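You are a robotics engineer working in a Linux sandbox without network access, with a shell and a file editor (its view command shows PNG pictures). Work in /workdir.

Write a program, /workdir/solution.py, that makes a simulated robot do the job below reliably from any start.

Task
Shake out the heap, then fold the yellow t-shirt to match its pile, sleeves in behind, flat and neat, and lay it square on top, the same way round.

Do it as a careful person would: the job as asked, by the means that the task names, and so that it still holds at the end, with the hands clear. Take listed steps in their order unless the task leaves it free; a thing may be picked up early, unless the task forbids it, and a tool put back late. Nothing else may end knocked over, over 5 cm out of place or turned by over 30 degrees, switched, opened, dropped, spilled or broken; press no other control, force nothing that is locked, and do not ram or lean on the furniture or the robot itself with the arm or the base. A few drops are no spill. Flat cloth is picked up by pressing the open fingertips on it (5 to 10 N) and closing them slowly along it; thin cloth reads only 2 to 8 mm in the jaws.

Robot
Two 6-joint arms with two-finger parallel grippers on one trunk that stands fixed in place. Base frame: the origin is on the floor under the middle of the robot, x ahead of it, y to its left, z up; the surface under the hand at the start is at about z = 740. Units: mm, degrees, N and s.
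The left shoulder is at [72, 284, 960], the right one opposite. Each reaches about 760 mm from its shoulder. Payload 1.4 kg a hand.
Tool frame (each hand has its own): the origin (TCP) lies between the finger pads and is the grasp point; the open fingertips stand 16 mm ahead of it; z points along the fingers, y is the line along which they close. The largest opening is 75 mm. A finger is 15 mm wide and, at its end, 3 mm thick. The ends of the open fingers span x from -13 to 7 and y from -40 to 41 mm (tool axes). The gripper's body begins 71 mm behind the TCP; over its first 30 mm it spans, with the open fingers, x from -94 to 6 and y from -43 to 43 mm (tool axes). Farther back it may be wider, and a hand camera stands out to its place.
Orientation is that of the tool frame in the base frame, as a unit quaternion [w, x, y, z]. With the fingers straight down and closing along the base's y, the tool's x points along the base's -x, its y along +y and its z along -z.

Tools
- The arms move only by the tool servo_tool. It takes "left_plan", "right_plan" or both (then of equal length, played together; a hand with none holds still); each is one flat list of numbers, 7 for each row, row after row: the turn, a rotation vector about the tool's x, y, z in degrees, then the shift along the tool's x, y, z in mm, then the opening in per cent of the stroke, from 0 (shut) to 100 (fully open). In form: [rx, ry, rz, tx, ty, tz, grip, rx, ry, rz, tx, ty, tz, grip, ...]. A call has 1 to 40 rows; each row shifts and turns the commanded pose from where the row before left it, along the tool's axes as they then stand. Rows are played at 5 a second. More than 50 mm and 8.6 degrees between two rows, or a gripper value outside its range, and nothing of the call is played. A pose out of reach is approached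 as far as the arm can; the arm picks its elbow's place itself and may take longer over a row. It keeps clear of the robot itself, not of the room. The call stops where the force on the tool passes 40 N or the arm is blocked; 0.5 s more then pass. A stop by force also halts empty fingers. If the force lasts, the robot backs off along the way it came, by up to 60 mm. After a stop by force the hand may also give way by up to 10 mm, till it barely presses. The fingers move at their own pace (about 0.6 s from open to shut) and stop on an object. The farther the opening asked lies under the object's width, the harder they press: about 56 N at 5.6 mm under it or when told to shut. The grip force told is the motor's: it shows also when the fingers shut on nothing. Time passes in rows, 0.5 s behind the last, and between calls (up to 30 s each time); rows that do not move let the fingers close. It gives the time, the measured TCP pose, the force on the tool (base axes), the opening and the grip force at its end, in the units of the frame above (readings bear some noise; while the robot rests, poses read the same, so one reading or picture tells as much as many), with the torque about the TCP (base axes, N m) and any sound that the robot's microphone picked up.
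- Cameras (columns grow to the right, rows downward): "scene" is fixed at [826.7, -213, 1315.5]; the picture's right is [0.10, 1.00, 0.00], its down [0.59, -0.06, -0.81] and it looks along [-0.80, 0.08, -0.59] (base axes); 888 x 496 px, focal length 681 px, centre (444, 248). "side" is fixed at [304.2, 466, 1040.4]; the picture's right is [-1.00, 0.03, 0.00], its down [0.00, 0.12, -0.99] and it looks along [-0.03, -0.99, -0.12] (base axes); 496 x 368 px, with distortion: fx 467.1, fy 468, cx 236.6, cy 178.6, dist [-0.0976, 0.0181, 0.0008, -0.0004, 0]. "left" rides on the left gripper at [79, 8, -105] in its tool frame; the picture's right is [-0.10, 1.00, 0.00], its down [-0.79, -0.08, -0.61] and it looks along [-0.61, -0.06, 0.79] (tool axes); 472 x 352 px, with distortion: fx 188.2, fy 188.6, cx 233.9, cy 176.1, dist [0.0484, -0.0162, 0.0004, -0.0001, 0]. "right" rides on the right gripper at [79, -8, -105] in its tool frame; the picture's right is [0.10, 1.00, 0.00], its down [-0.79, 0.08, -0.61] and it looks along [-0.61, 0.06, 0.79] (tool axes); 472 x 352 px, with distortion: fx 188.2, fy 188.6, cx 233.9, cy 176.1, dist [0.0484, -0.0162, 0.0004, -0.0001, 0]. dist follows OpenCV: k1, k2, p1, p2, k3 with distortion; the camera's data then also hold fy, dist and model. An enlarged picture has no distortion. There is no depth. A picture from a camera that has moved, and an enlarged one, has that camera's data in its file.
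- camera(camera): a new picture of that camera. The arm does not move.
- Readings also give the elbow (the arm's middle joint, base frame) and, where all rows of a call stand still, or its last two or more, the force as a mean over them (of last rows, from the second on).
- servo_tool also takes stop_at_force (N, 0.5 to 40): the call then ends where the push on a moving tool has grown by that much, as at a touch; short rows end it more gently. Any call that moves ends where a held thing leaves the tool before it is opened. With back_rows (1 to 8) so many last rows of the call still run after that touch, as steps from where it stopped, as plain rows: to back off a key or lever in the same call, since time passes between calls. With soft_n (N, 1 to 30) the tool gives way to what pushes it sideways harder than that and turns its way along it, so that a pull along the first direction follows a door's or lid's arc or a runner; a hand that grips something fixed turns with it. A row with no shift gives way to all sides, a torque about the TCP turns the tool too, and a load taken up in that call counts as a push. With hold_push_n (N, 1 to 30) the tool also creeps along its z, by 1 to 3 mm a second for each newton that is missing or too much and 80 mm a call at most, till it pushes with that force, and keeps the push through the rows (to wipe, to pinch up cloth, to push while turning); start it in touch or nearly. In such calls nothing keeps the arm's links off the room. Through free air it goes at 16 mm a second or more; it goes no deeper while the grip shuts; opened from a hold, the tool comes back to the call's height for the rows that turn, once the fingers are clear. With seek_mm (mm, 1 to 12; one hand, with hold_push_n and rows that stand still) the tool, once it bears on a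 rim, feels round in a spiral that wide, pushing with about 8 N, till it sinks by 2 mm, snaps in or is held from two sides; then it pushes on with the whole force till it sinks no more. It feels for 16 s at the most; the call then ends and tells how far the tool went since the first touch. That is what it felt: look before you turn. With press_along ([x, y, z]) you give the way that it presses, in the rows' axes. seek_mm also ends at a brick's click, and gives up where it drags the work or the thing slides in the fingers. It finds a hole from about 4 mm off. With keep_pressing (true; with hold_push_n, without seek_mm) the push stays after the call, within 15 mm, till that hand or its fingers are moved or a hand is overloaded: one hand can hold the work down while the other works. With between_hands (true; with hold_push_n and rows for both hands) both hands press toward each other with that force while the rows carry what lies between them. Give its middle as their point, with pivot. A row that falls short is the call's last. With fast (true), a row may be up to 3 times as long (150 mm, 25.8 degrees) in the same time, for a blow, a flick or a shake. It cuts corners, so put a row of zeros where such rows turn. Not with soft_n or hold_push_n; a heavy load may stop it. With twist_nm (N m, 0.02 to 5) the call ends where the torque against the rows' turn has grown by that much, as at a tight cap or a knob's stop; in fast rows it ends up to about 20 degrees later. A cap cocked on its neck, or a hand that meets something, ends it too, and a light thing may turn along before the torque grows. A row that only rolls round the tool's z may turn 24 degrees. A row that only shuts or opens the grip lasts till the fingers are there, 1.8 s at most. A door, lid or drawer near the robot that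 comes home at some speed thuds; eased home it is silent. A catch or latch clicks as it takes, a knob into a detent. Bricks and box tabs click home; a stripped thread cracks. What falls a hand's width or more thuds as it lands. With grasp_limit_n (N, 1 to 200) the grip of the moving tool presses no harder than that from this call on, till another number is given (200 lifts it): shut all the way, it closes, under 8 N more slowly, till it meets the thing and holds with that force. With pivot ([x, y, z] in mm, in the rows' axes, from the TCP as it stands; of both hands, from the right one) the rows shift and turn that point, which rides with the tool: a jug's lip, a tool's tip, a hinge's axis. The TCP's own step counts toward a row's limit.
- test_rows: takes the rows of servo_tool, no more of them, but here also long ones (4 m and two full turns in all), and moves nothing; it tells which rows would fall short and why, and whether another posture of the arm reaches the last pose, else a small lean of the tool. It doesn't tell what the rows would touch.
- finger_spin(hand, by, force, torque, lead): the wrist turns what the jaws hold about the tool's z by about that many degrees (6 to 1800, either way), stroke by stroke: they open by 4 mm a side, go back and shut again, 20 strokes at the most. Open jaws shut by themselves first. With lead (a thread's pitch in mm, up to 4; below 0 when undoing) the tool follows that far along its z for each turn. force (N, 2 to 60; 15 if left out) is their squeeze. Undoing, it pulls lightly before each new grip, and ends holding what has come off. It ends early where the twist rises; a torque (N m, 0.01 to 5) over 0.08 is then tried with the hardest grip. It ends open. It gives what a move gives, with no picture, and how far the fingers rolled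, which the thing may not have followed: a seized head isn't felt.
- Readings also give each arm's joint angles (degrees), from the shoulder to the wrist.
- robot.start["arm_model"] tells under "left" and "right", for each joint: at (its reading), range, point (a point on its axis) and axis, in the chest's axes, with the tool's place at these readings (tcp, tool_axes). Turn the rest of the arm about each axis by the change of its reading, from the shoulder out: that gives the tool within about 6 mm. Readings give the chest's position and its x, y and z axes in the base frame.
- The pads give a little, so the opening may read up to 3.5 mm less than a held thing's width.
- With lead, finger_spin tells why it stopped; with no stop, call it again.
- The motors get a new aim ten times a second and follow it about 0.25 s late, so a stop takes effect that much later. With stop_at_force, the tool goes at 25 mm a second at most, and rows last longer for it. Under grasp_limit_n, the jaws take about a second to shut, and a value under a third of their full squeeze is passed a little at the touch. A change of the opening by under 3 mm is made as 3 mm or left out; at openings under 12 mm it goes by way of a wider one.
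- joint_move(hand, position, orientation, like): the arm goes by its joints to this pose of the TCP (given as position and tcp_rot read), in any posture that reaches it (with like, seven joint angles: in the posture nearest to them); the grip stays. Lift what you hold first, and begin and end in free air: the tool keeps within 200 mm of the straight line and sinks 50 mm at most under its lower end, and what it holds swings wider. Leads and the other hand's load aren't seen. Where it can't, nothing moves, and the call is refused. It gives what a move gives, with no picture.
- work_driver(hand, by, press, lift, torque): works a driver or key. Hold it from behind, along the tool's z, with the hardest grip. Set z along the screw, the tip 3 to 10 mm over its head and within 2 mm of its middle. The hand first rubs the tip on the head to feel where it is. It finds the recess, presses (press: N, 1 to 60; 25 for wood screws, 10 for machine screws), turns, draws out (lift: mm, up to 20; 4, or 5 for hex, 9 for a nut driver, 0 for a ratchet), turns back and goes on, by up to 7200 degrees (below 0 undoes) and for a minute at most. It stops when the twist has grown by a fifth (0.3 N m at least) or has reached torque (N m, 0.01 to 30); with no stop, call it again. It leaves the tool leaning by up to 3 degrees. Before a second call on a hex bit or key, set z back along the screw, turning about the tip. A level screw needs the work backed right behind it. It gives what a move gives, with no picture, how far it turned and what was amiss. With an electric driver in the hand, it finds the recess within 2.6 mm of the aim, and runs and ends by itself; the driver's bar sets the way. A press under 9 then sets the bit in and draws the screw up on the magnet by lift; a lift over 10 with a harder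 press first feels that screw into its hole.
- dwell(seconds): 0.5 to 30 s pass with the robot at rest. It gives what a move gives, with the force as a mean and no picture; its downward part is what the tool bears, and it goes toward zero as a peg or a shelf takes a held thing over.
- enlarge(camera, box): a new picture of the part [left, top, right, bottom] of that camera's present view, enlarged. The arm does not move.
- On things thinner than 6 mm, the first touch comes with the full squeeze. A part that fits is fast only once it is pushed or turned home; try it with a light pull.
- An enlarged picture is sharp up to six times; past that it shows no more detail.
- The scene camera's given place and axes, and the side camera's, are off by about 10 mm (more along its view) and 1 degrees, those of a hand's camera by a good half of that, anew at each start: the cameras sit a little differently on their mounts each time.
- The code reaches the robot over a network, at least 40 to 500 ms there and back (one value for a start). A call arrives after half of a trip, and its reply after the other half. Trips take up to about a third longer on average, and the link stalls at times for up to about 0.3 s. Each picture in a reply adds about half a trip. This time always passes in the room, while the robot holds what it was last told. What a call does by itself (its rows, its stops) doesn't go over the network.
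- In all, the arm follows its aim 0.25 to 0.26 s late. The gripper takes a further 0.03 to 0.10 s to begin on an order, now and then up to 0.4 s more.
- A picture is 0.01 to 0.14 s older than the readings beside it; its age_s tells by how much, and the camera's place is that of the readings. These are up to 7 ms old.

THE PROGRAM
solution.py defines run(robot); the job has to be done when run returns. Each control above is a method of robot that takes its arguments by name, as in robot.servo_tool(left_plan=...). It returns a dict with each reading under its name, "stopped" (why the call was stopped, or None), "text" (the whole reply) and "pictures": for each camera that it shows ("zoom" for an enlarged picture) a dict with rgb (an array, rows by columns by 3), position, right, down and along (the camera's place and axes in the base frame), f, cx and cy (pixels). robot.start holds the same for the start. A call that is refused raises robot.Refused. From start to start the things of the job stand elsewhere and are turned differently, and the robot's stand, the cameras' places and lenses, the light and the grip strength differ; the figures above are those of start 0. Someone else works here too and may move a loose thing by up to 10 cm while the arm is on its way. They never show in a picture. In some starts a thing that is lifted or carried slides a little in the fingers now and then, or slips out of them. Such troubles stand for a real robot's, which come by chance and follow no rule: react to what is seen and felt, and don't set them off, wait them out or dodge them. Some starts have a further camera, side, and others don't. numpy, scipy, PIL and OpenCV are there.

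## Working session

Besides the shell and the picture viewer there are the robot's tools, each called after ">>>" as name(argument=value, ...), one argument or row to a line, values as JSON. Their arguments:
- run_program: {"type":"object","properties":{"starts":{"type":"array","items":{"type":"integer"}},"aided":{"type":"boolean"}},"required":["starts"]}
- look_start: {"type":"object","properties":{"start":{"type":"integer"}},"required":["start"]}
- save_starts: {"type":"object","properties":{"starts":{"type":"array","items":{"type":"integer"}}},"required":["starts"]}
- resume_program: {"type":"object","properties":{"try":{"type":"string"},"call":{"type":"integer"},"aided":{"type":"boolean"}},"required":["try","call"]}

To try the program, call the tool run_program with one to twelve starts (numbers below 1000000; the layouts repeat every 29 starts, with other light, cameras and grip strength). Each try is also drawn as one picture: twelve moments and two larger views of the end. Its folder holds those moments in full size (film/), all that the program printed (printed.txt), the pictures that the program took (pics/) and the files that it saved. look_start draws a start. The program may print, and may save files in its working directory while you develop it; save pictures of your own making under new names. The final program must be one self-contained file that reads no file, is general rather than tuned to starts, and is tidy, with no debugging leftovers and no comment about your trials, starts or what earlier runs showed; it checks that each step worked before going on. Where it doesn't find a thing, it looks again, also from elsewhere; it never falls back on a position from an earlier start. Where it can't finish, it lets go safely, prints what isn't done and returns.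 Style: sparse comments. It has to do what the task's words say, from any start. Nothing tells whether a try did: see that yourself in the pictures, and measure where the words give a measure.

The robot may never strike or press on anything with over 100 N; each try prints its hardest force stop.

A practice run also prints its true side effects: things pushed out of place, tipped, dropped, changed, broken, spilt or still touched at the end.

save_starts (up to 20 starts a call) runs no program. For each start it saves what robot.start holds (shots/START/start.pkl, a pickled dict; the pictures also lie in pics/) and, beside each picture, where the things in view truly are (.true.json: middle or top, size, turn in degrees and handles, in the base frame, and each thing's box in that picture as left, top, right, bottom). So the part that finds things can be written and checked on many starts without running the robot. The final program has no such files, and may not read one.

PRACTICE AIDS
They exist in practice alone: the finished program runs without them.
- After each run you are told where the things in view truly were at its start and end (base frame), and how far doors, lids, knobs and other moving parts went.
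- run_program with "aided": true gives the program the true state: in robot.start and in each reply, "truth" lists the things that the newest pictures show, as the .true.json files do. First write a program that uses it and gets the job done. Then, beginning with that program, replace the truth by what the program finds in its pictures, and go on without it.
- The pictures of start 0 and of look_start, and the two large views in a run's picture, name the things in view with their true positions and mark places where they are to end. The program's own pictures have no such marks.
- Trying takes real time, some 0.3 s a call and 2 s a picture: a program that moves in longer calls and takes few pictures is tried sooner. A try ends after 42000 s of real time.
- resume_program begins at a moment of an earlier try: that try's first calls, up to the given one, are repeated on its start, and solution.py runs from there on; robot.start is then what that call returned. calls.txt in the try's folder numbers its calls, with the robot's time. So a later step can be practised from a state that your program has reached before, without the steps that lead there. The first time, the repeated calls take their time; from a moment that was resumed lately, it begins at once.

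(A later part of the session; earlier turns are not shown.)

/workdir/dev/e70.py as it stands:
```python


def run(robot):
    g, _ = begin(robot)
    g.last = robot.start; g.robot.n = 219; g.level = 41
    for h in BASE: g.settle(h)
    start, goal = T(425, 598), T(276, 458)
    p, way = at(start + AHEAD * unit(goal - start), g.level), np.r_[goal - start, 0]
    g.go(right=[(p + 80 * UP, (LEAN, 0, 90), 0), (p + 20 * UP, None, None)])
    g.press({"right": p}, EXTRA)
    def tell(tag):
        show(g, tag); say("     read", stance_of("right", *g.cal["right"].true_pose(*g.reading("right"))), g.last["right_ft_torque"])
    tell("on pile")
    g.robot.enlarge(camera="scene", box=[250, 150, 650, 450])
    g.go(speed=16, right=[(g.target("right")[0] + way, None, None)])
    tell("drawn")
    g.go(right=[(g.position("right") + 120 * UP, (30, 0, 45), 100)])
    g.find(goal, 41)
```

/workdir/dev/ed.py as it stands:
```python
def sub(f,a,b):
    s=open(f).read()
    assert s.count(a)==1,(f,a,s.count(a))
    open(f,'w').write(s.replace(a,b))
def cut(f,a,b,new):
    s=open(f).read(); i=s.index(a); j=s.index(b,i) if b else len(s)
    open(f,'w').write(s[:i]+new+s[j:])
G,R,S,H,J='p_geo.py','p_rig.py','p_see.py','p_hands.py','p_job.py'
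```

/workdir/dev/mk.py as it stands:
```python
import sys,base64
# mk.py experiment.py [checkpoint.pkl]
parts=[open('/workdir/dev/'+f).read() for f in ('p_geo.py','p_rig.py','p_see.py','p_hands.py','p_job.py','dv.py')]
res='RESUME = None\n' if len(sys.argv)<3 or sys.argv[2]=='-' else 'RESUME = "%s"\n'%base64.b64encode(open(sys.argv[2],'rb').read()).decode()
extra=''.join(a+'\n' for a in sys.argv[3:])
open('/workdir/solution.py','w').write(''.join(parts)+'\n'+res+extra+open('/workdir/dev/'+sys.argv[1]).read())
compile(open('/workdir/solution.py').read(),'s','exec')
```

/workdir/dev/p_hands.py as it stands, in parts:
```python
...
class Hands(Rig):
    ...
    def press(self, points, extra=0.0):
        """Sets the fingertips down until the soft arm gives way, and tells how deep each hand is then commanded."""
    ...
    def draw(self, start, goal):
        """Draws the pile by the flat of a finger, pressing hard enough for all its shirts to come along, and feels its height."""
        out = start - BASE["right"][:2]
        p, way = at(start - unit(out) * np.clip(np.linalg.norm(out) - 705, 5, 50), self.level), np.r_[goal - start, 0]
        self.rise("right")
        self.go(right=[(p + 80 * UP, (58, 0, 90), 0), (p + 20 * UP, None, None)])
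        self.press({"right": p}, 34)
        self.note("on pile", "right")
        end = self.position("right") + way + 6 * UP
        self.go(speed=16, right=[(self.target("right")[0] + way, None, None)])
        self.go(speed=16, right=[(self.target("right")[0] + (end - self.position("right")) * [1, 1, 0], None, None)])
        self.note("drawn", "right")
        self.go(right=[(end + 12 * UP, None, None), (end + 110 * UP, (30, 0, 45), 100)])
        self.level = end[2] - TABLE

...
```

>>> resume_program(
  try="067_start37",
  call=219,
  aided=true,
)

```text
start 37: the program ran to its end; ended at 302 s after 11 calls; force stops 0; side effects: tee pile was pushed out of place; picture: runs/070_start37/film.png
truly, at the start (base frame, mm): yellow t-shirt middle [434.0, -209.0, 773.0], its own corners (two of the hem, then the upper outer ends) [[509.0, -264.0, 750.0], [469.0, -190.0, 741.0], [424.0, -107.0, 745.0], [402.0, -300.0, 741.0]], the middle of its top edge [346.0, -178.0, 745.0], 21% lying open; steel pot middle [233.0, -431.0, 768.0], turned 135.0 degrees; brass sieve middle [171.0, -472.0, 764.0], turned 135.0 degrees; splash ring middle [133.0, -532.0, 747.0], turned 135.0 degrees; washer lid middle [54.0, -554.0, 750.0], turned 135.0 degrees; wooden caddy middle [286.0, -640.0, 756.0], turned -135.0 degrees
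truly, at the end (base frame, mm): yellow t-shirt middle [379.0, -301.0, 756.0], its own corners (two of the hem, then the upper outer ends) [[360.0, -353.0, 750.0], [327.0, -347.0, 749.0], [365.0, -321.0, 758.0], [375.0, -290.0, 745.0]], the middle of its top edge [338.0, -363.0, 768.0], 27% lying open; folded yellow t-shirt middle [536.0, -137.0, 770.0], turned 162.0 degrees; folded yellow t-shirt middle [545.0, -131.0, 750.0], turned 160.0 degrees; door middle [511.0, 581.0, 999.0], turned to 0.0 degrees (shut 0.0, open 100.0); door lever middle [715.0, 377.0, 1021.0], turned to -0.0 degrees (shut 0.0, open 40.0); steel pot middle [233.0, -431.0, 768.0], turned 135.0 degrees
truly, parts that move: door turns from 0 (shut) to 100 (open) degrees: 0 at the start, 0 to 0 on the way, 0 at the end; door lever turns from 0 (shut) to 40 (open) degrees: -0 at the start, -0 to -0 on the way, -0 at the end
```

```bash
cd /workdir/runs; cat 070*/log.txt | cut -c1-150; ls 070*/pics
```

```text
on pile  #223 t=293.1 r uv [425. 595. 776.] err [20. 10. 52.] F [-0.  0.  4.] open 0.0 st [58. -0. 90.]
     read [65.  0. 90.] [-0.08, 0.26, 0.04]
drawn    #225 t=296.4 r uv [280. 465. 770.] err [24. 20. 47.] F [1. 1. 4.] open 0.0 st [58. -0. 90.]
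     read [68. -1. 90.] [0.03, -0.05, -0.04]
== find #230 t=301 real 624 top 783.0 open 0.27 (282, 476, 153) (293, 478, 155)
    box [285. 475.] theta 152 [162. 181.] fill 0.96
252_right.json
252_right.png
257_zoom.json
257_zoom.png
262_right.json
262_right.png
264_right.json
264_right.png
```

View /workdir/runs/070_start37/pics/257_zoom.png

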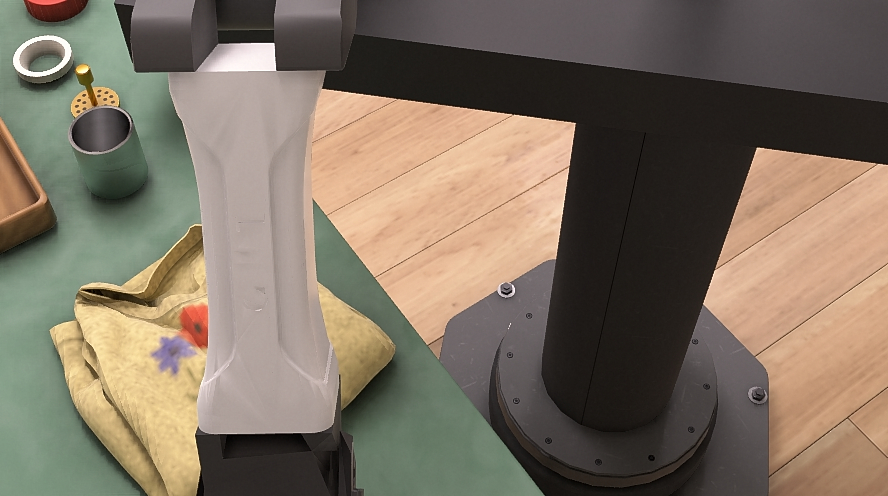

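```bash
cd /workdir/dev; sed -i '/enlarge/d' e70.py; python3 mk.py e70.py ../runs/067_start37/c186.pkl AHEAD=5 EXTRA=18 LEAN=58
```

```text
(no output)
```

>>> resume_program(
  try="067_start37",
  call=219,
  aided=true,
)

```text
start 37: the program ran to its end; ended at 301 s after 10 calls; force stops 0; side effects: tee pile was pushed out of place; picture: runs/071_start37/film.png
truly, at the start (base frame, mm): yellow t-shirt middle [434.0, -209.0, 773.0], its own corners (two of the hem, then the upper outer ends) [[509.0, -264.0, 750.0], [469.0, -190.0, 741.0], [424.0, -107.0, 745.0], [402.0, -300.0, 741.0]], the middle of its top edge [346.0, -178.0, 745.0], 21% lying open; steel pot middle [233.0, -431.0, 768.0], turned 135.0 degrees; brass sieve middle [171.0, -472.0, 764.0], turned 135.0 degrees; splash ring middle [133.0, -532.0, 747.0], turned 135.0 degrees; washer lid middle [54.0, -554.0, 750.0], turned 135.0 degrees; wooden caddy middle [286.0, -640.0, 756.0], turned -135.0 degrees
truly, at the end (base frame, mm): yellow t-shirt middle [379.0, -301.0, 756.0], its own corners (two of the hem, then the upper outer ends) [[360.0, -353.0, 750.0], [327.0, -347.0, 749.0], [365.0, -321.0, 758.0], [375.0, -290.0, 745.0]], the middle of its top edge [338.0, -363.0, 768.0], 27% lying open; folded yellow t-shirt middle [522.0, -138.0, 770.0], turned 164.0 degrees; folded yellow t-shirt middle [530.0, -130.0, 750.0], turned 162.0 degrees; door middle [511.0, 581.0, 999.0], turned to 0.0 degrees (shut 0.0, open 100.0); door lever middle [715.0, 377.0, 1021.0], turned to -0.0 degrees (shut 0.0, open 40.0); steel pot middle [233.0, -431.0, 768.0], turned 135.0 degrees
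truly, parts that move: door turns from 0 (shut) to 100 (open) degrees: 0 at the start, 0 to 0 on the way, 0 at the end; door lever turns from 0 (shut) to 40 (open) degrees: -0 at the start, -0 to -0 on the way, -0 at the end
```

```bash
cd /workdir/dev; python3 mk.py e70.py ../runs/067_start37/c186.pkl AHEAD=35 EXTRA=18 LEAN=58
```

```text
(no output)
```

>>> resume_program(
  try="067_start37",
  call=219,
  aided=true,
)

```text
start 37: the program ran to its end; ended at 301 s after 10 calls; force stops 0; side effects: tee pile was pushed out of place; picture: runs/072_start37/film.png
truly, at the start (base frame, mm): yellow t-shirt middle [434.0, -209.0, 773.0], its own corners (two of the hem, then the upper outer ends) [[509.0, -264.0, 750.0], [469.0, -190.0, 741.0], [424.0, -107.0, 745.0], [402.0, -300.0, 741.0]], the middle of its top edge [346.0, -178.0, 745.0], 21% lying open; steel pot middle [233.0, -431.0, 768.0], turned 135.0 degrees; brass sieve middle [171.0, -472.0, 764.0], turned 135.0 degrees; splash ring middle [133.0, -532.0, 747.0], turned 135.0 degrees; washer lid middle [54.0, -554.0, 750.0], turned 135.0 degrees; wooden caddy middle [286.0, -640.0, 756.0], turned -135.0 degrees
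truly, at the end (base frame, mm): yellow t-shirt middle [379.0, -301.0, 756.0], its own corners (two of the hem, then the upper outer ends) [[360.0, -353.0, 750.0], [327.0, -347.0, 749.0], [365.0, -321.0, 758.0], [375.0, -290.0, 745.0]], the middle of its top edge [338.0, -363.0, 768.0], 27% lying open; folded yellow t-shirt middle [521.0, -135.0, 770.0], turned 163.0 degrees; folded yellow t-shirt middle [527.0, -128.0, 750.0], turned 162.0 degrees; door middle [511.0, 581.0, 999.0], turned to 0.0 degrees (shut 0.0, open 100.0); door lever middle [715.0, 377.0, 1021.0], turned to -0.0 degrees (shut 0.0, open 40.0); steel pot middle [233.0, -431.0, 768.0], turned 135.0 degrees
truly, parts that move: door turns from 0 (shut) to 100 (open) degrees: 0 at the start, 0 to 0 on the way, 0 at the end; door lever turns from 0 (shut) to 40 (open) degrees: -0 at the start, -0 to -0 on the way, -0 at the end
```

```bash
cd /workdir/dev; python3 mk.py e70.py ../runs/067_start37/c186.pkl AHEAD=25 EXTRA=55 LEAN=58
```

```text
(no output)
```

>>> resume_program(
  try="067_start37",
  call=219,
  aided=true,
)

```text
start 37: the program ran to its end; ended at 302 s after 10 calls; force stops 0; side effects: tee pile was pushed out of place; picture: runs/073_start37/film.png
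truly, at the start (base frame, mm): yellow t-shirt middle [434.0, -209.0, 773.0], its own corners (two of the hem, then the upper outer ends) [[509.0, -264.0, 750.0], [469.0, -190.0, 741.0], [424.0, -107.0, 745.0], [402.0, -300.0, 741.0]], the middle of its top edge [346.0, -178.0, 745.0], 21% lying open; steel pot middle [233.0, -431.0, 768.0], turned 135.0 degrees; brass sieve middle [171.0, -472.0, 764.0], turned 135.0 degrees; splash ring middle [133.0, -532.0, 747.0], turned 135.0 degrees; washer lid middle [54.0, -554.0, 750.0], turned 135.0 degrees; wooden caddy middle [286.0, -640.0, 756.0], turned -135.0 degrees
truly, at the end (base frame, mm): yellow t-shirt middle [379.0, -301.0, 756.0], its own corners (two of the hem, then the upper outer ends) [[360.0, -353.0, 750.0], [327.0, -347.0, 749.0], [365.0, -321.0, 758.0], [375.0, -290.0, 745.0]], the middle of its top edge [338.0, -363.0, 768.0], 27% lying open; folded yellow t-shirt middle [574.0, -135.0, 770.0], turned 159.0 degrees; folded yellow t-shirt middle [583.0, -131.0, 750.0], turned 157.0 degrees; door middle [511.0, 581.0, 999.0], turned to 0.0 degrees (shut 0.0, open 100.0); door lever middle [715.0, 377.0, 1021.0], turned to -0.0 degrees (shut 0.0, open 40.0); steel pot middle [233.0, -431.0, 768.0], turned 135.0 degrees
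truly, parts that move: door turns from 0 (shut) to 100 (open) degrees: 0 at the start, 0 to 0 on the way, 0 at the end; door lever turns from 0 (shut) to 40 (open) degrees: -0 at the start, -0 to -0 on the way, -0 at the end
```

```bash
cd /workdir/runs; cat 07[123]*/log.txt | cut -c1-150
```

```text
on pile  #223 t=292.9 r uv [420. 592. 777.] err [15.  7. 37.] F [ 1. -0.  1.] open 0.0 st [58. -0. 90.]
     read [63. -0. 90.] [0.02, -0.02, -0.02]
drawn    #224 t=296.1 r uv [274. 461. 772.] err [18. 16. 32.] F [2. 1. 3.] open 0.0 st [58. -0. 90.]
     read [65. -1. 90.] [0.02, -0.06, 0.0]
== find #229 t=301 real 14 top 783.0 open 0.27 (272, 467, 151) (283, 467, 153)
    box [274. 466.] theta 149 [162. 182.] fill 0.96
on pile  #223 t=292.8 r uv [398. 572. 776.] err [15.  8. 35.] F [ 0. -1.  1.] open 0.0 st [58. -0. 90.]
     read [63.  0. 89.] [0.02, -0.02, -0.02]
drawn    #224 t=296.0 r uv [250. 440. 772.] err [17. 16. 31.] F [2. 1. 2.] open 0.0 st [58. -0. 90.]
     read [65. -0. 90.] [0.01, -0.09, -0.02]
== find #229 t=301 real 14 top 783.0 open 0.27 (273, 464, 152) (282, 463, 153)
    box [275. 462.] theta 151 [163. 182.] fill 0.96
on pile  #223 t=293.2 r uv [417. 586. 772.] err [27. 14. 68.] F [-2. -1.  5.] open 0.0 st [58. -0. 90.]
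     read [68.  0. 90.] [0.02, -0.07, -0.03]
drawn    #224 t=296.4 r uv [273. 451. 768.] err [31. 19. 64.] F [1. 0. 7.] open 0.0 st [58. -0. 90.]
     read [71. -0. 90.] [0.04, -0.11, 0.01]
== find #229 t=301 real 14 top 783.0 open 0.27 (310, 501, 156) (320, 505, 158)
    box [313. 500.] theta 155 [162. 180.] fill 0.96
```

```bash
cd /workdir/dev; python3 mk.py e70.py ../runs/067_start37/c186.pkl AHEAD=30 EXTRA=4 LEAN=58
```

```text
(no output)
```

>>> resume_program(
  try="067_start37",
  call=219,
  aided=true,
)

```text
start 37: the program ran to its end; ended at 301 s after 10 calls; force stops 0; side effects: tee pile was pushed out of place; picture: runs/074_start37/film.png
truly, at the start (base frame, mm): yellow t-shirt middle [434.0, -209.0, 773.0], its own corners (two of the hem, then the upper outer ends) [[509.0, -264.0, 750.0], [469.0, -190.0, 741.0], [424.0, -107.0, 745.0], [402.0, -300.0, 741.0]], the middle of its top edge [346.0, -178.0, 745.0], 21% lying open; steel pot middle [233.0, -431.0, 768.0], turned 135.0 degrees; brass sieve middle [171.0, -472.0, 764.0], turned 135.0 degrees; splash ring middle [133.0, -532.0, 747.0], turned 135.0 degrees; washer lid middle [54.0, -554.0, 750.0], turned 135.0 degrees; wooden caddy middle [286.0, -640.0, 756.0], turned -135.0 degrees
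truly, at the end (base frame, mm): yellow t-shirt middle [379.0, -301.0, 756.0], its own corners (two of the hem, then the upper outer ends) [[360.0, -353.0, 750.0], [327.0, -347.0, 749.0], [365.0, -321.0, 758.0], [375.0, -290.0, 745.0]], the middle of its top edge [338.0, -363.0, 768.0], 27% lying open; folded yellow t-shirt middle [522.0, -131.0, 770.0], turned 165.0 degrees; folded yellow t-shirt middle [527.0, -123.0, 750.0], turned 163.0 degrees; door middle [511.0, 581.0, 999.0], turned to 0.0 degrees (shut 0.0, open 100.0); door lever middle [715.0, 377.0, 1021.0], turned to -0.0 degrees (shut 0.0, open 40.0); steel pot middle [233.0, -431.0, 768.0], turned 135.0 degrees
truly, parts that move: door turns from 0 (shut) to 100 (open) degrees: 0 at the start, 0 to 0 on the way, 0 at the end; door lever turns from 0 (shut) to 40 (open) degrees: -0 at the start, -0 to -0 on the way, -0 at the end
```

```bash
cd /workdir/dev; python3 mk.py e70.py ../runs/067_start37/c186.pkl AHEAD=35 EXTRA=34 LEAN=48
```

```text
(no output)
```

>>> resume_program(
  try="067_start37",
  call=219,
  aided=true,
)

```text
start 37: the program ran to its end; ended at 301 s after 10 calls; force stops 0; side effects: tee pile was pushed out of place; picture: runs/075_start37/film.png
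truly, at the start (base frame, mm): yellow t-shirt middle [434.0, -209.0, 773.0], its own corners (two of the hem, then the upper outer ends) [[509.0, -264.0, 750.0], [469.0, -190.0, 741.0], [424.0, -107.0, 745.0], [402.0, -300.0, 741.0]], the middle of its top edge [346.0, -178.0, 745.0], 21% lying open; steel pot middle [233.0, -431.0, 768.0], turned 135.0 degrees; brass sieve middle [171.0, -472.0, 764.0], turned 135.0 degrees; splash ring middle [133.0, -532.0, 747.0], turned 135.0 degrees; washer lid middle [54.0, -554.0, 750.0], turned 135.0 degrees; wooden caddy middle [286.0, -640.0, 756.0], turned -135.0 degrees
truly, at the end (base frame, mm): yellow t-shirt middle [379.0, -301.0, 756.0], its own corners (two of the hem, then the upper outer ends) [[360.0, -353.0, 750.0], [327.0, -347.0, 749.0], [365.0, -321.0, 758.0], [375.0, -290.0, 745.0]], the middle of its top edge [338.0, -363.0, 768.0], 27% lying open; folded yellow t-shirt middle [541.0, -133.0, 770.0], turned 159.0 degrees; folded yellow t-shirt middle [548.0, -128.0, 750.0], turned 158.0 degrees; door middle [511.0, 581.0, 999.0], turned to 0.0 degrees (shut 0.0, open 100.0); door lever middle [715.0, 377.0, 1021.0], turned to -0.0 degrees (shut 0.0, open 40.0); steel pot middle [233.0, -431.0, 768.0], turned 135.0 degrees
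truly, parts that move: door turns from 0 (shut) to 100 (open) degrees: 0 at the start, 0 to 0 on the way, 0 at the end; door lever turns from 0 (shut) to 40 (open) degrees: -0 at the start, -0 to -0 on the way, -0 at the end
```

```bash
cd /workdir/runs; cat 07[45]*/log.txt | cut -c1-150; grep -h -B2 -A3 "on pile" 05[2-7]*/log.txt | grep -E "on pile|drawn|== find" | cut -c1-120 | head -60
```

```text
on pile  #223 t=292.8 r uv [399. 574. 778.] err [ 9.  4. 23.] F [-0. -1.  1.] open 0.0 st [58. -0. 90.]
     read [61.  0. 90.] [0.01, -0.01, -0.02]
drawn    #224 t=296.0 r uv [252. 440. 773.] err [11. 10. 19.] F [2. 1. 2.] open 0.0 st [58. -0. 90.]
     read [62. -0. 90.] [0.02, -0.04, 0.0]
== find #229 t=301 real 14 top 783.0 open 0.27 (276, 462, 150) (286, 460, 152)
    box [279. 461.] theta 149 [162. 182.] fill 0.96
on pile  #223 t=292.8 r uv [407. 576. 774.] err [24. 11. 49.] F [-2. -2.  4.] open 0.0 st [48. -0. 90.]
     read [55.  0. 90.] [0.02, -0.03, -0.03]
drawn    #224 t=296.0 r uv [265. 449. 771.] err [32. 25. 46.] F [2. 2. 5.] open 0.0 st [48. -0. 90.]
     read [59. -1. 90.] [0.03, -0.1, -0.02]
== find #229 t=301 real 14 top 783.0 open 0.27 (288, 477, 156) (297, 478, 157)
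    box [291. 474.] theta 155 [163. 181.] fill 0.96
on pile  #266 t=321.9 r uv [242. 553. 770.] err [17. 13. 39.] F [0. 0. 4.] open 0.0 st [58. -0. 90.]
drawn    #268 t=324.8 r uv [212. 455. 769.] err [18. 22. 37.] F [1. 1. 3.] open 0.0 st [58. -0. 90.]
== find #246 t=313 real 2459 top 798.0 open 0.29 (474, 641, 90) (476, 634, 93)
on pile  #248 t=317.3 r uv [396. 602. 775.] err [17. 10. 44.] F [0. 0. 2.] open 0.0 st [58. -0. 90.]
drawn    #250 t=322.9 r uv [151. 401. 740.] err [10.  9.  9.] F [ 2.  1. -0.] open 0.0 st [32. -0. 90.]
== find #255 t=328 real 2480 top 798.0 open 0.29 (244, 510, 109) (300, 492, 94)
== find #283 t=372 real 2525 top 798.0 open 0.29 (511, 636, 198) (486, 643, 154)
on pile  #285 t=376.7 r uv [422. 606. 775.] err [19.  9. 45.] F [2. 1. 2.] open 0.0 st [58. -0. 90.]
drawn    #287 t=382.6 r uv [135. 501. 770.] err [32. 28. 43.] F [0. 1. 6.] open 0.0 st [34. -0. 90.]
== find #292 t=388 real 2547 top 798.0 open 0.29 (232, 552, 203) (209, 561, 158)
== find #199 t=251 real 1948 top 801.0 open 0.39 (509, 546, 87) (513, 540, 89)
on pile  #201 t=255.4 r uv [438. 517. 775.] err [21.  7. 44.] F [-1. -1.  3.] open 0.0 st [58. -0. 90.]
drawn    #203 t=260.3 r uv [201. 439. 735.] err [-2. -4.  4.] F [-3. -1.  4.] open 0.0 st [58. -0. 90.]
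== find #208 t=266 real 2054 top 799.0 open 0.38 (337, 497, 90) (387, 491, 86)
== find #212 t=269 real 2058 top 799.0 open 0.38 (337, 497, 90) (387, 491, 86)
on pile  #214 t=273.8 r uv [332. 490. 772.] err [20.  7. 36.] F [-2. -0.  5.] open 0.0 st [58. -0. 90.]
drawn    #216 t=276.5 r uv [250. 459. 771.] err [21.  9. 34.] F [1. 0. 3.] open 0.0 st [58. -0. 90.]
== find #221 t=282 real 2074 top 799.0 open 0.38 (258, 469, 92) (305, 465, 89)
== find #237 t=310 real 2106 top 799.0 open 0.38 (407, 587, 165) (428, 586, 146)
on pile  #239 t=314.5 r uv [385. 577. 775.] err [20.  8. 43.] F [0. 0. 2.] open 0.0 st [58. -0. 90.]
drawn    #241 t=319.0 r uv [202. 451. 769.] err [29. 21. 36.] F [0. 0. 6.] open 0.0 st [49. -0. 90.]
== find #246 t=325 real 2126 top 799.0 open 0.38 (228, 468, 165) (250, 469, 146)
== find #241 t=318 real 2454 top 803.0 open 0.27 (436, 671, 93) (441, 665, 96)
on pile  #243 t=322.1 r uv [418. 654. 776.] err [20. 14. 54.] F [-0.  0.  4.] open 0.0 st [58. -0. 90.]
drawn    #245 t=326.5 r uv [244. 503. 771.] err [23. 27. 50.] F [2. 2. 4.] open 0.0 st [58. -0. 90.]
== find #250 t=332 real 2473 top 803.0 open 0.27 (265, 525, 92) (269, 520, 95)
== find #274 t=371 real 2512 top 803.0 open 0.27 (331, 680, 181) (337, 683, 183)
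on pile  #276 t=375.5 r uv [331. 681. 775.] err [19. 16. 49.] F [-3. -0.  8.] open 0.0 st [58. -0. 90.]
drawn    #278 t=379.1 r uv [213. 570. 779.] err [23. 26. 54.] F [1. 1. 7.] open 0.0 st [58. -0. 90.]
== find #283 t=384 real 2528 top 803.0 open 0.27 (212, 570, 181) (220, 573, 182)
== find #198 t=248 real 1873 top 803.0 open 0.27 (509, 546, 87) (513, 540, 89)
on pile  #200 t=252.4 r uv [481. 535. 774.] err [22.  7. 51.] F [-1.  0.  4.] open 0.0 st [58. -0. 90.]
drawn    #202 t=257.3 r uv [226. 460. 768.] err [26. 18. 45.] F [2. 1. 5.] open 0.0 st [58. -0. 90.]
== find #207 t=263 real 1894 top 803.0 open 0.27 (260, 478, 90) (264, 472, 92)
== find #247 t=330 real 1959 top 803.0 open 0.27 (327, 654, 176) (333, 658, 178)
on pile  #249 t=334.8 r uv [333. 666. 773.] err [18. 16. 48.] F [-1. -1.  7.] open 0.0 st [58. -0. 90.]
drawn    #251 t=338.9 r uv [210. 536. 775.] err [22. 27. 50.] F [2. 2. 6.] open 0.0 st [58. -0. 90.]
== find #256 t=344 real 1976 top 803.0 open 0.27 (206, 528, 174) (212, 535, 176)
== find #208 t=282 real 1960 top 800.0 open 0.28 (455, 604, 89) (460, 599, 91)
on pile  #210 t=287.0 r uv [456. 587. 777.] err [21.  9. 56.] F [ 0. -0.  2.] open 0.0 st [58.  0. 90.]
drawn    #212 t=291.6 r uv [237. 549. 772.] err [25. 14. 52.] F [2. 1. 4.] open 0.0 st [58.  0. 90.]
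== find #217 t=297 real 1980 top 800.0 open 0.28 (240, 567, 95) (245, 561, 97)
== find #249 t=354 real 2041 top 800.0 open 0.28 (312, 750, 193) (320, 755, 195)
on pile  #251 t=359.3 r uv [312. 739. 777.] err [14. 13. 52.] F [0. 1. 3.] open 0.0 st [58.  0. 90.]
drawn    #253 t=362.8 r uv [189. 660. 779.] err [20. 20. 54.] F [2. 1. 6.] open 0.0 st [58.  0. 90.]
== find #258 t=369 real 2057 top 800.0 open 0.28 (190, 670, 197) (199, 676, 198)
== find #232 t=393 real 2718 top 797.0 open 0.28 (414, 668, 104) (421, 660, 107)
on pile  #234 t=398.4 r uv [420. 649. 780.] err [18. 10. 60.] F [1. 0. 3.] open 0.0 st [58.  0. 90.]
drawn    #236 t=403.4 r uv [246. 491. 774.] err [17. 24. 55.] F [1. 3. 4.] open 0.0 st [58.  0. 90.]
== find #241 t=410 real 2743 top 797.0 open 0.28 (252, 523, 100) (258, 515, 103)
== find #301 t=513 real 2835 top 797.0 open 0.28 (323, 684, 93) (317, 672, 91)
on pile  #303 t=518.5 r uv [330. 668. 775.] err [16. 10. 47.] F [-1. -2.  5.] open 0.0 st [58.  0. 90.]
drawn    #305 t=522.8 r uv [206. 554. 779.] err [18. 19. 52.] F [2. 2. 7.] open 0.0 st [58.  0. 90.]
== find #310 t=530 real 2855 top 797.0 open 0.28 (202, 572, 93) (195, 560, 92)
== find #229 t=353 real 1612 top 798.0 open 0.26 (484, 619, 96) (489, 613, 98)
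on pile  #231 t=358.9 r uv [441. 591. 790.] err [10.  6. 68.] F [-0.  0.  1.] open 0.0 st [58.  0. 90.]
drawn    #233 t=364.1 r uv [248. 439. 777.] err [15.  9. 55.] F [1. 0. 3.] open 0.0 st [58.  0. 90.]
== find #238 t=370 real 1631 top 798.0 open 0.26 (296, 493, 108) (305, 487, 111)
== find #205 t=291 real 1232 top 789.0 open 0.26 (444, 626, 91) (442, 620, 94)
on pile  #207 t=296.1 r uv [431. 612. 775.] err [19.  8. 54.] F [-1. -1.  6.] open 0.0 st [58. -0. 90.]
```

```bash
cd /workdir/dev; cat > draws.py <<'E'
import re,glob,sys,numpy as np
np.set_printoptions(precision=0,suppress=True)
num=lambda s,k:np.array(re.findall(r'\[([^\]]*)\]',s)[k].split(),float)
rows=[]
for g in sys.argv[1:]:
  for d in sorted(glob.glob('/workdir/runs/'+g+'/log.txt')):
    L=open(d).read().split('\n'); F=[i for i,l in enumerate(L) if l.startswith('== find')]
    tr=lambda i:np.array(re.findall(r'\((\d+), (\d+), (\d+)\)',L[i]),float)
    for i,l in enumerate(L):
        if l.startswith('on pile') and L[i+1].startswith('drawn') and any(f<i for f in F) and any(f>i for f in F):
            a=tr(max(f for f in F if f<i)); b=tr(min(f for f in F if f>i))
            if len(a)<2 or len(b)<2: continue
            p,q=num(l,0),num(L[i+1],0); w=(q-p)[:2]; n=np.linalg.norm(w); w/=n; out=p[:2]-[-170,255]
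            if n<100: continue
            rows.append((n-(b-a)[0,:2]@w,d[14:-8],'len %3.0f ahead %3.0f reach %3.0f angle %3.0f theta %3.0f depth %2.0f tipz %.0f %.0f shear %3.0f turn %3.0f'%(n,(p[:2]-a[0,:2])@w,np.linalg.norm(out),np.degrees(np.arccos(-w@out/np.linalg.norm(out))),a[0,2],num(l,1)[2],p[2]-781,q[2]-781,((b-a)[0]-(b-a)[1])[:2]@w,(b-a)[0,2])))
rows.sort()
for r in rows[:-22:4]+rows[-22:]: print('slip %4.0f'%r[0],r[1].ljust(12),r[2])
print(len(rows))
E
python3 draws.py '0[456]*'
```

```text
slip   -1 064_start13  len 206 ahead  10 reach 708 angle   1 theta 163 depth 53 tipz -5 0 shear   1 turn   2
slip    0 064_start28  len 197 ahead   5 reach 697 angle   0 theta 172 depth 53 tipz -4 2 shear   3 turn   2
slip    1 064_start19  len 210 ahead  38 reach 708 angle   1 theta 154 depth 53 tipz -2 -8 shear  -1 turn   1
slip    1 066_start11  len 176 ahead   4 reach 679 angle   8 theta 160 depth 52 tipz -5 1 shear   2 turn  -2
slip    2 067_start48  len 208 ahead  46 reach 711 angle   1 theta 157 depth 53 tipz -3 -8 shear  -2 turn   1
slip    2 066_start1   len 198 ahead  38 reach 710 angle  20 theta  96 depth 55 tipz -4 -9 shear   0 turn  -4
slip    2 067_start39  len 218 ahead  42 reach 708 angle   5 theta 161 depth 53 tipz -4 -8 shear  -1 turn   2
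slip    3 066_start28  len 145 ahead   7 reach 699 angle   2 theta  93 depth 56 tipz -4 -6 shear   0 turn   1
slip    3 066_start28  len 200 ahead   6 reach 708 angle   6 theta 164 depth 54 tipz -4 2 shear   1 turn  -1
slip    3 064_start14  len 162 ahead  14 reach 710 angle   7 theta  82 depth 55 tipz -5 -6 shear  -1 turn  -1
slip    4 058_start2   len 214 ahead   8 reach 692 angle  10 theta 167 depth 52 tipz -6 0 shear   4 turn  -3
slip    4 067_start31  len 225 ahead  48 reach 708 angle   8 theta 176 depth 54 tipz -5 -9 shear  -1 turn   4
slip    4 056_start5   len 175 ahead   4 reach 707 angle  16 theta  89 depth 56 tipz -4 -8 shear  -0 turn   2
slip    5 067_start39  len 112 ahead   3 reach 685 angle  12 theta  86 depth 54 tipz -4 -7 shear   0 turn  -1
slip    5 067_start44  len 269 ahead  49 reach 733 angle   1 theta 142 depth 54 tipz -3 -6 shear   1 turn   1
slip    5 066_start1   len 222 ahead  36 reach 706 angle   1 theta 165 depth 52 tipz -5 -9 shear   1 turn   1
slip    6 055_start21  len 230 ahead  25 reach 711 angle   7 theta  93 depth 54 tipz -5 -10 shear  -0 turn  -1
slip    6 056_start2   len 190 ahead  19 reach 699 angle   5 theta  91 depth 54 tipz -6 -8 shear   0 turn  -2
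slip    7 056_start3   len 193 ahead -14 reach 663 angle   2 theta 179 depth 49 tipz -7 -4 shear   2 turn   0
slip    7 064_start5   len 122 ahead   7 reach 706 angle  10 theta  89 depth 56 tipz -4 -7 shear  -1 turn   1
slip    9 064_start11  len 190 ahead  26 reach 710 angle   8 theta  96 depth 57 tipz -4 -7 shear   0 turn   0
slip    9 066_start11  len 190 ahead  26 reach 710 angle   8 theta  96 depth 57 tipz -4 -7 shear  -1 turn   0
slip    9 067_start29  len 223 ahead  31 reach 709 angle  26 theta  91 depth 55 tipz -5 -8 shear   2 turn  -6
slip    9 064_start19  len 129 ahead  11 reach 662 angle  43 theta  81 depth 49 tipz -3 -1 shear   2 turn  -3
slip   10 056_start6   len 215 ahead  15 reach 706 angle  18 theta 104 depth 58 tipz -3 -6 shear  -0 turn  -6
slip   11 058_start2   len 181 ahead  15 reach 705 angle   7 theta  90 depth 55 tipz -5 -8 shear  -2 turn  -3
slip   12 058_start0   len 253 ahead  37 reach 709 angle  17 theta  91 depth 54 tipz -6 -11 shear   1 turn  -6
slip   13 067_start35  len 179 ahead  11 reach 710 angle  28 theta 104 depth 59 tipz -2 -6 shear   1 turn  -7
slip   13 058_start9   len 248 ahead  39 reach 708 angle  15 theta 119 depth 52 tipz -6 -14 shear  -0 turn  18
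slip   15 053_start0   len 306 ahead  94 reach 688 angle  11 theta 198 depth 45 tipz -6 -11 shear   3 turn   5
slip   15 067_start50  len 188 ahead   9 reach 711 angle   0 theta 158 depth 54 tipz -4 -9 shear   0 turn   0
slip   15 067_start35  len 212 ahead  21 reach 709 angle   0 theta 173 depth 55 tipz -1 -7 shear   0 turn  -5
slip   16 058_start6   len 226 ahead  10 reach 709 angle  12 theta 104 depth 59 tipz -2 -7 shear   0 turn  -4
slip   18 055_start6   len 235 ahead   8 reach 709 angle   9 theta 104 depth 60 tipz -1 -7 shear  -1 turn  -4
slip   20 056_start1   len 246 ahead  51 reach 697 angle   9 theta  96 depth 68 tipz 9 -4 shear   3 turn  12
slip   28 067_start44  len 150 ahead  15 reach 685 angle  27 theta  56 depth 56 tipz -4 -5 shear  -0 turn  -2
slip   42 056_start4   len 229 ahead   4 reach 667 angle  16 theta 163 depth 53 tipz -4 -8 shear  23 turn  26
slip   56 053_start0   len 317 ahead  85 reach 664 angle   8 theta  90 depth 44 tipz -6 -41 shear  35 turn  19
slip   71 053_start3   len 250 ahead  77 reach 662 angle   5 theta  87 depth 44 tipz -6 -46 shear  44 turn   3
slip  133 064_start19  len 191 ahead  12 reach 711 angle  34 theta  81 depth 57 tipz -2 -41 shear  -1 turn   0
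slip  158 058_start21  len 205 ahead   1 reach 679 angle   4 theta 161 depth 53 tipz -3 -44 shear  12 turn   1
slip  176 067_start37  len 207 ahead   1 reach 686 angle  14 theta 160 depth 52 tipz -5 -45 shear  31 turn   0
102
```

```bash
cd /workdir/dev; python3 - <<'E'
from ed import *
sub(H,'''"""Draws the pile by the flat of a finger, pressing hard enough for all its shirts to come along, and feels its height."""''','''"""Draws the pile by the flat of a finger, set short of its middle to keep the hand's body off it, and feels its height."""''')
sub(H,"- 705, 5, 50)","- 705, 32, 50)")
sub(H,'self.press({"right": p}, 34)','self.press({"right": p}, 18)')
E
cd ../runs; for s in 31 37 50 38 44 39; do echo "-- $s"; grep -B9 -A2 " half " 067_start$s/log.txt | grep -E "pinched|half|halved" | tail -5 | cut -c1-130; done; grep -c "open 0.0" 067*/log.txt >/dev/null; for s in 067*; do echo $s $(grep -E "^pinched" $s/log.txt | awk '{printf "%s%s ", $4, ($0 ~ /open 0\.|open 1\.[0-4]/ ? "X":"")}'); done
```

```text
-- 31
pinched  #217 t=278.9 l uv [273. 436. 748.] err [ 11.  -2. -13.] F [ 0. -1. -1.] open 0.0 st [ 51. -14.   6.]
pinched  #222 t=284.8 l uv [265. 452. 750.] err [ 5.  2. -8.] F [-0.  3. -0.] open 2.0 st [ 51. -10.   8.]
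    half 369.28 [437. 580.] [434. 583.] [72. -3.] (35, 457) (13, 570)
halved   #223 t=289.6 l uv [ 24. 459. 769.] err [3. 2. 9.] F [ 0. -3.  0.] open 2.0 st [56.  8. 13.]
halved   #223 t=289.6 r uv [ 11. 578. 764.] err [4. 1. 4.] F [ 0. -0.  1.] open 4.0 st [32. 16.  0.]
-- 37
pinched  #176 t=219.0 l uv [302. 386. 755.] err [ 1.  4. -4.] F [ 0.  1. -1.] open 1.8 st [ 36. -10.  -0.]
pinched  #176 t=219.0 r uv [319. 511. 757.] err [-1. -7. -0.] F [ 0. -2. -1.] open 3.2 st [ 19. -11.   9.]
    half 379.24 [408. 562.] [409. 561.] [43. -6.] (25, 427) (25, 542)
halved   #177 t=223.6 l uv [  6. 429. 770.] err [ 4.  6. 10.] F [ 0. -0.  0.] open 1.8 st [48. -0. -0.]
halved   #177 t=223.6 r uv [ 21. 552. 763.] err [ 0. -4.  3.] F [-0. -0.  1.] open 3.2 st [ 16.   8. -13.]
-- 50
pinched  #281 t=376.6 r uv [277. 575. 755.] err [ 0. -1. -2.] F [-3. -2.  0.] open 0.0 st [ 15. -12.  12.]
pinched  #286 t=382.2 r uv [265. 564. 753.] err [-2. -3. -4.] F [-2. -3.  0.] open 1.9 st [15. -8. 12.]
    half 378.01 [444. 596.] [452. 593.] [85. -8.] (30, 460) (32, 578)
halved   #287 t=386.8 l uv [  7. 455. 773.] err [ 1.  4. 13.] F [ 1. -1.  1.] open 2.2 st [56.  8.  0.]
halved   #287 t=386.8 r uv [ 23. 590. 763.] err [3. 0. 3.] F [ 0. -0.  2.] open 1.9 st [32. 16. -0.]
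-- 38
pinched  #226 t=269.4 l uv [264. 389. 755.] err [-2.  5. -5.] F [-1.  2. -1.] open 2.0 st [ 44. -10.  -1.]
pinched  #226 t=269.4 r uv [281. 509. 761.] err [-1. -7.  5.] F [ 0. -1.  0.] open 3.1 st [ 13. -12.  19.]
    half 381.63 [409. 572.] [419. 570.] [ 76. -15.] (31, 434) (35, 549)
halved   #227 t=274.0 l uv [ 13. 442. 772.] err [ 4.  5. 12.] F [ 2. -2.  1.] open 2.0 st [48.  8. -0.]
halved   #227 t=274.0 r uv [ 39. 560. 762.] err [ 2. -3.  3.] F [ 0. -1.  0.] open 3.1 st [24. 16. -0.]
-- 44
pinched  #241 t=312.6 l uv [246. 387. 749.] err [  1.  -6. -11.] F [-1.  1. -0.] open 0.0 st [36. -0. -8.]
pinched  #246 t=318.2 l uv [240. 399. 749.] err [ 3. -4. -7.] F [ 0. -0. -1.] open 2.7 st [36.  4. -6.]
    half 381.69 [391. 544.] [397. 542.] [ 88. -10.] (44, 403) (29, 518)
halved   #247 t=323.0 l uv [ 21. 419. 765.] err [3. 0. 5.] F [ 2. -2.  0.] open 2.7 st [48.  8. -0.]
halved   #247 t=323.0 r uv [ 15. 521. 763.] err [0. 1. 3.] F [ 1. -0.  2.] open 3.5 st [-8. 40. 39.]
-- 39
pinched  #230 t=334.3 r uv [274. 570. 758.] err [-3.  1.  1.] F [-3. -3.  0.] open 3.1 st [ 17. -11.  10.]
pinched  #235 t=341.0 l uv [242. 441. 756.] err [-3. -0. -5.] F [-1. -0. -0.] open 2.7 st [44. -4. -2.]
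    half 380.17 [445. 608.] [453. 609.] [ 82. -10.] (39, 463) (27, 596)
halved   #236 t=345.9 l uv [  8. 473. 771.] err [ 1.  4. 11.] F [ 1. -2.  2.] open 2.7 st [56.  8. -0.]
halved   #236 t=345.9 r uv [ 17. 610. 764.] err [-0.  1.  4.] F [ 1. -1.  2.] open 3.1 st [32. 16. -0.]
067_start29 l r l r l rX r r r r r lX r l l r
067_start31 l r l r r r r r lX r lX lX r lX l l r
067_start32 l r l r r r r r l r l r
067_start35 l r l r l r r r r r lX rX lX r l lX r lX l l r
067_start37 l r l r r r r r l r l r
067_start38 l r l r l r r r r r l r l r
067_start39 l r l r l r r r r r lX r l l r
067_start42 l r l r r r r r lX r l l r
067_start44 lX r l l r l r r r r rX r lX r lX l l r
067_start45 l r l r l rX r l r l r l r l r l r l r r r r r l r l r l rX r l r l r l r l r r r r rX r l rX r l r
067_start48 lX r l l r l r r r r r lX r l l r
067_start50 l r l r l r l r l r r r r r l rX r l r
```

```bash
cd /workdir/dev; wc -l p_*.py dv.py e63.py mk.py; cat e63.py; cat mk.py; cat all.sh
```

```text
  289 p_geo.py
  300 p_hands.py
  472 p_job.py
  222 p_rig.py
  293 p_see.py
  177 dv.py
   12 e63.py
    7 mk.py
 1772 total


def run(robot):
    g, _ = begin(robot)
    for step in (lambda: (g.learn_bench(), g.make_room(), g.stack(g.fold())), g.put_pile_back):
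        try:
            step()
        except Failed as failure:
            say("GAVE UP", failure)
            g.release()
    g.release()
    say("END", g.robot.t, "home", uv(g.home.middle), "pile", uv(g.pile.middle), g.home.turn_to(g.pile), g.home.size, g.pile.size)
import sys,base64
# mk.py experiment.py [checkpoint.pkl]
parts=[open('/workdir/dev/'+f).read() for f in ('p_geo.py','p_rig.py','p_see.py','p_hands.py','p_job.py','dv.py')]
res='RESUME = None\n' if len(sys.argv)<3 or sys.argv[2]=='-' else 'RESUME = "%s"\n'%base64.b64encode(open(sys.argv[2],'rb').read()).decode()
extra=''.join(a+'\n' for a in sys.argv[3:])
open('/workdir/solution.py','w').write(''.join(parts)+'\n'+res+extra+open('/workdir/dev/'+sys.argv[1]).read())
compile(open('/workdir/solution.py').read(),'s','exec')
#!/bin/bash
cd /workdir/dev; for s in ${@:-$(seq 0 28)}; do echo $s; done | xargs -P2 -I{} sh -c 'python3 fake.py {} 2>&1 | tail -2 | cut -c1-230'
```

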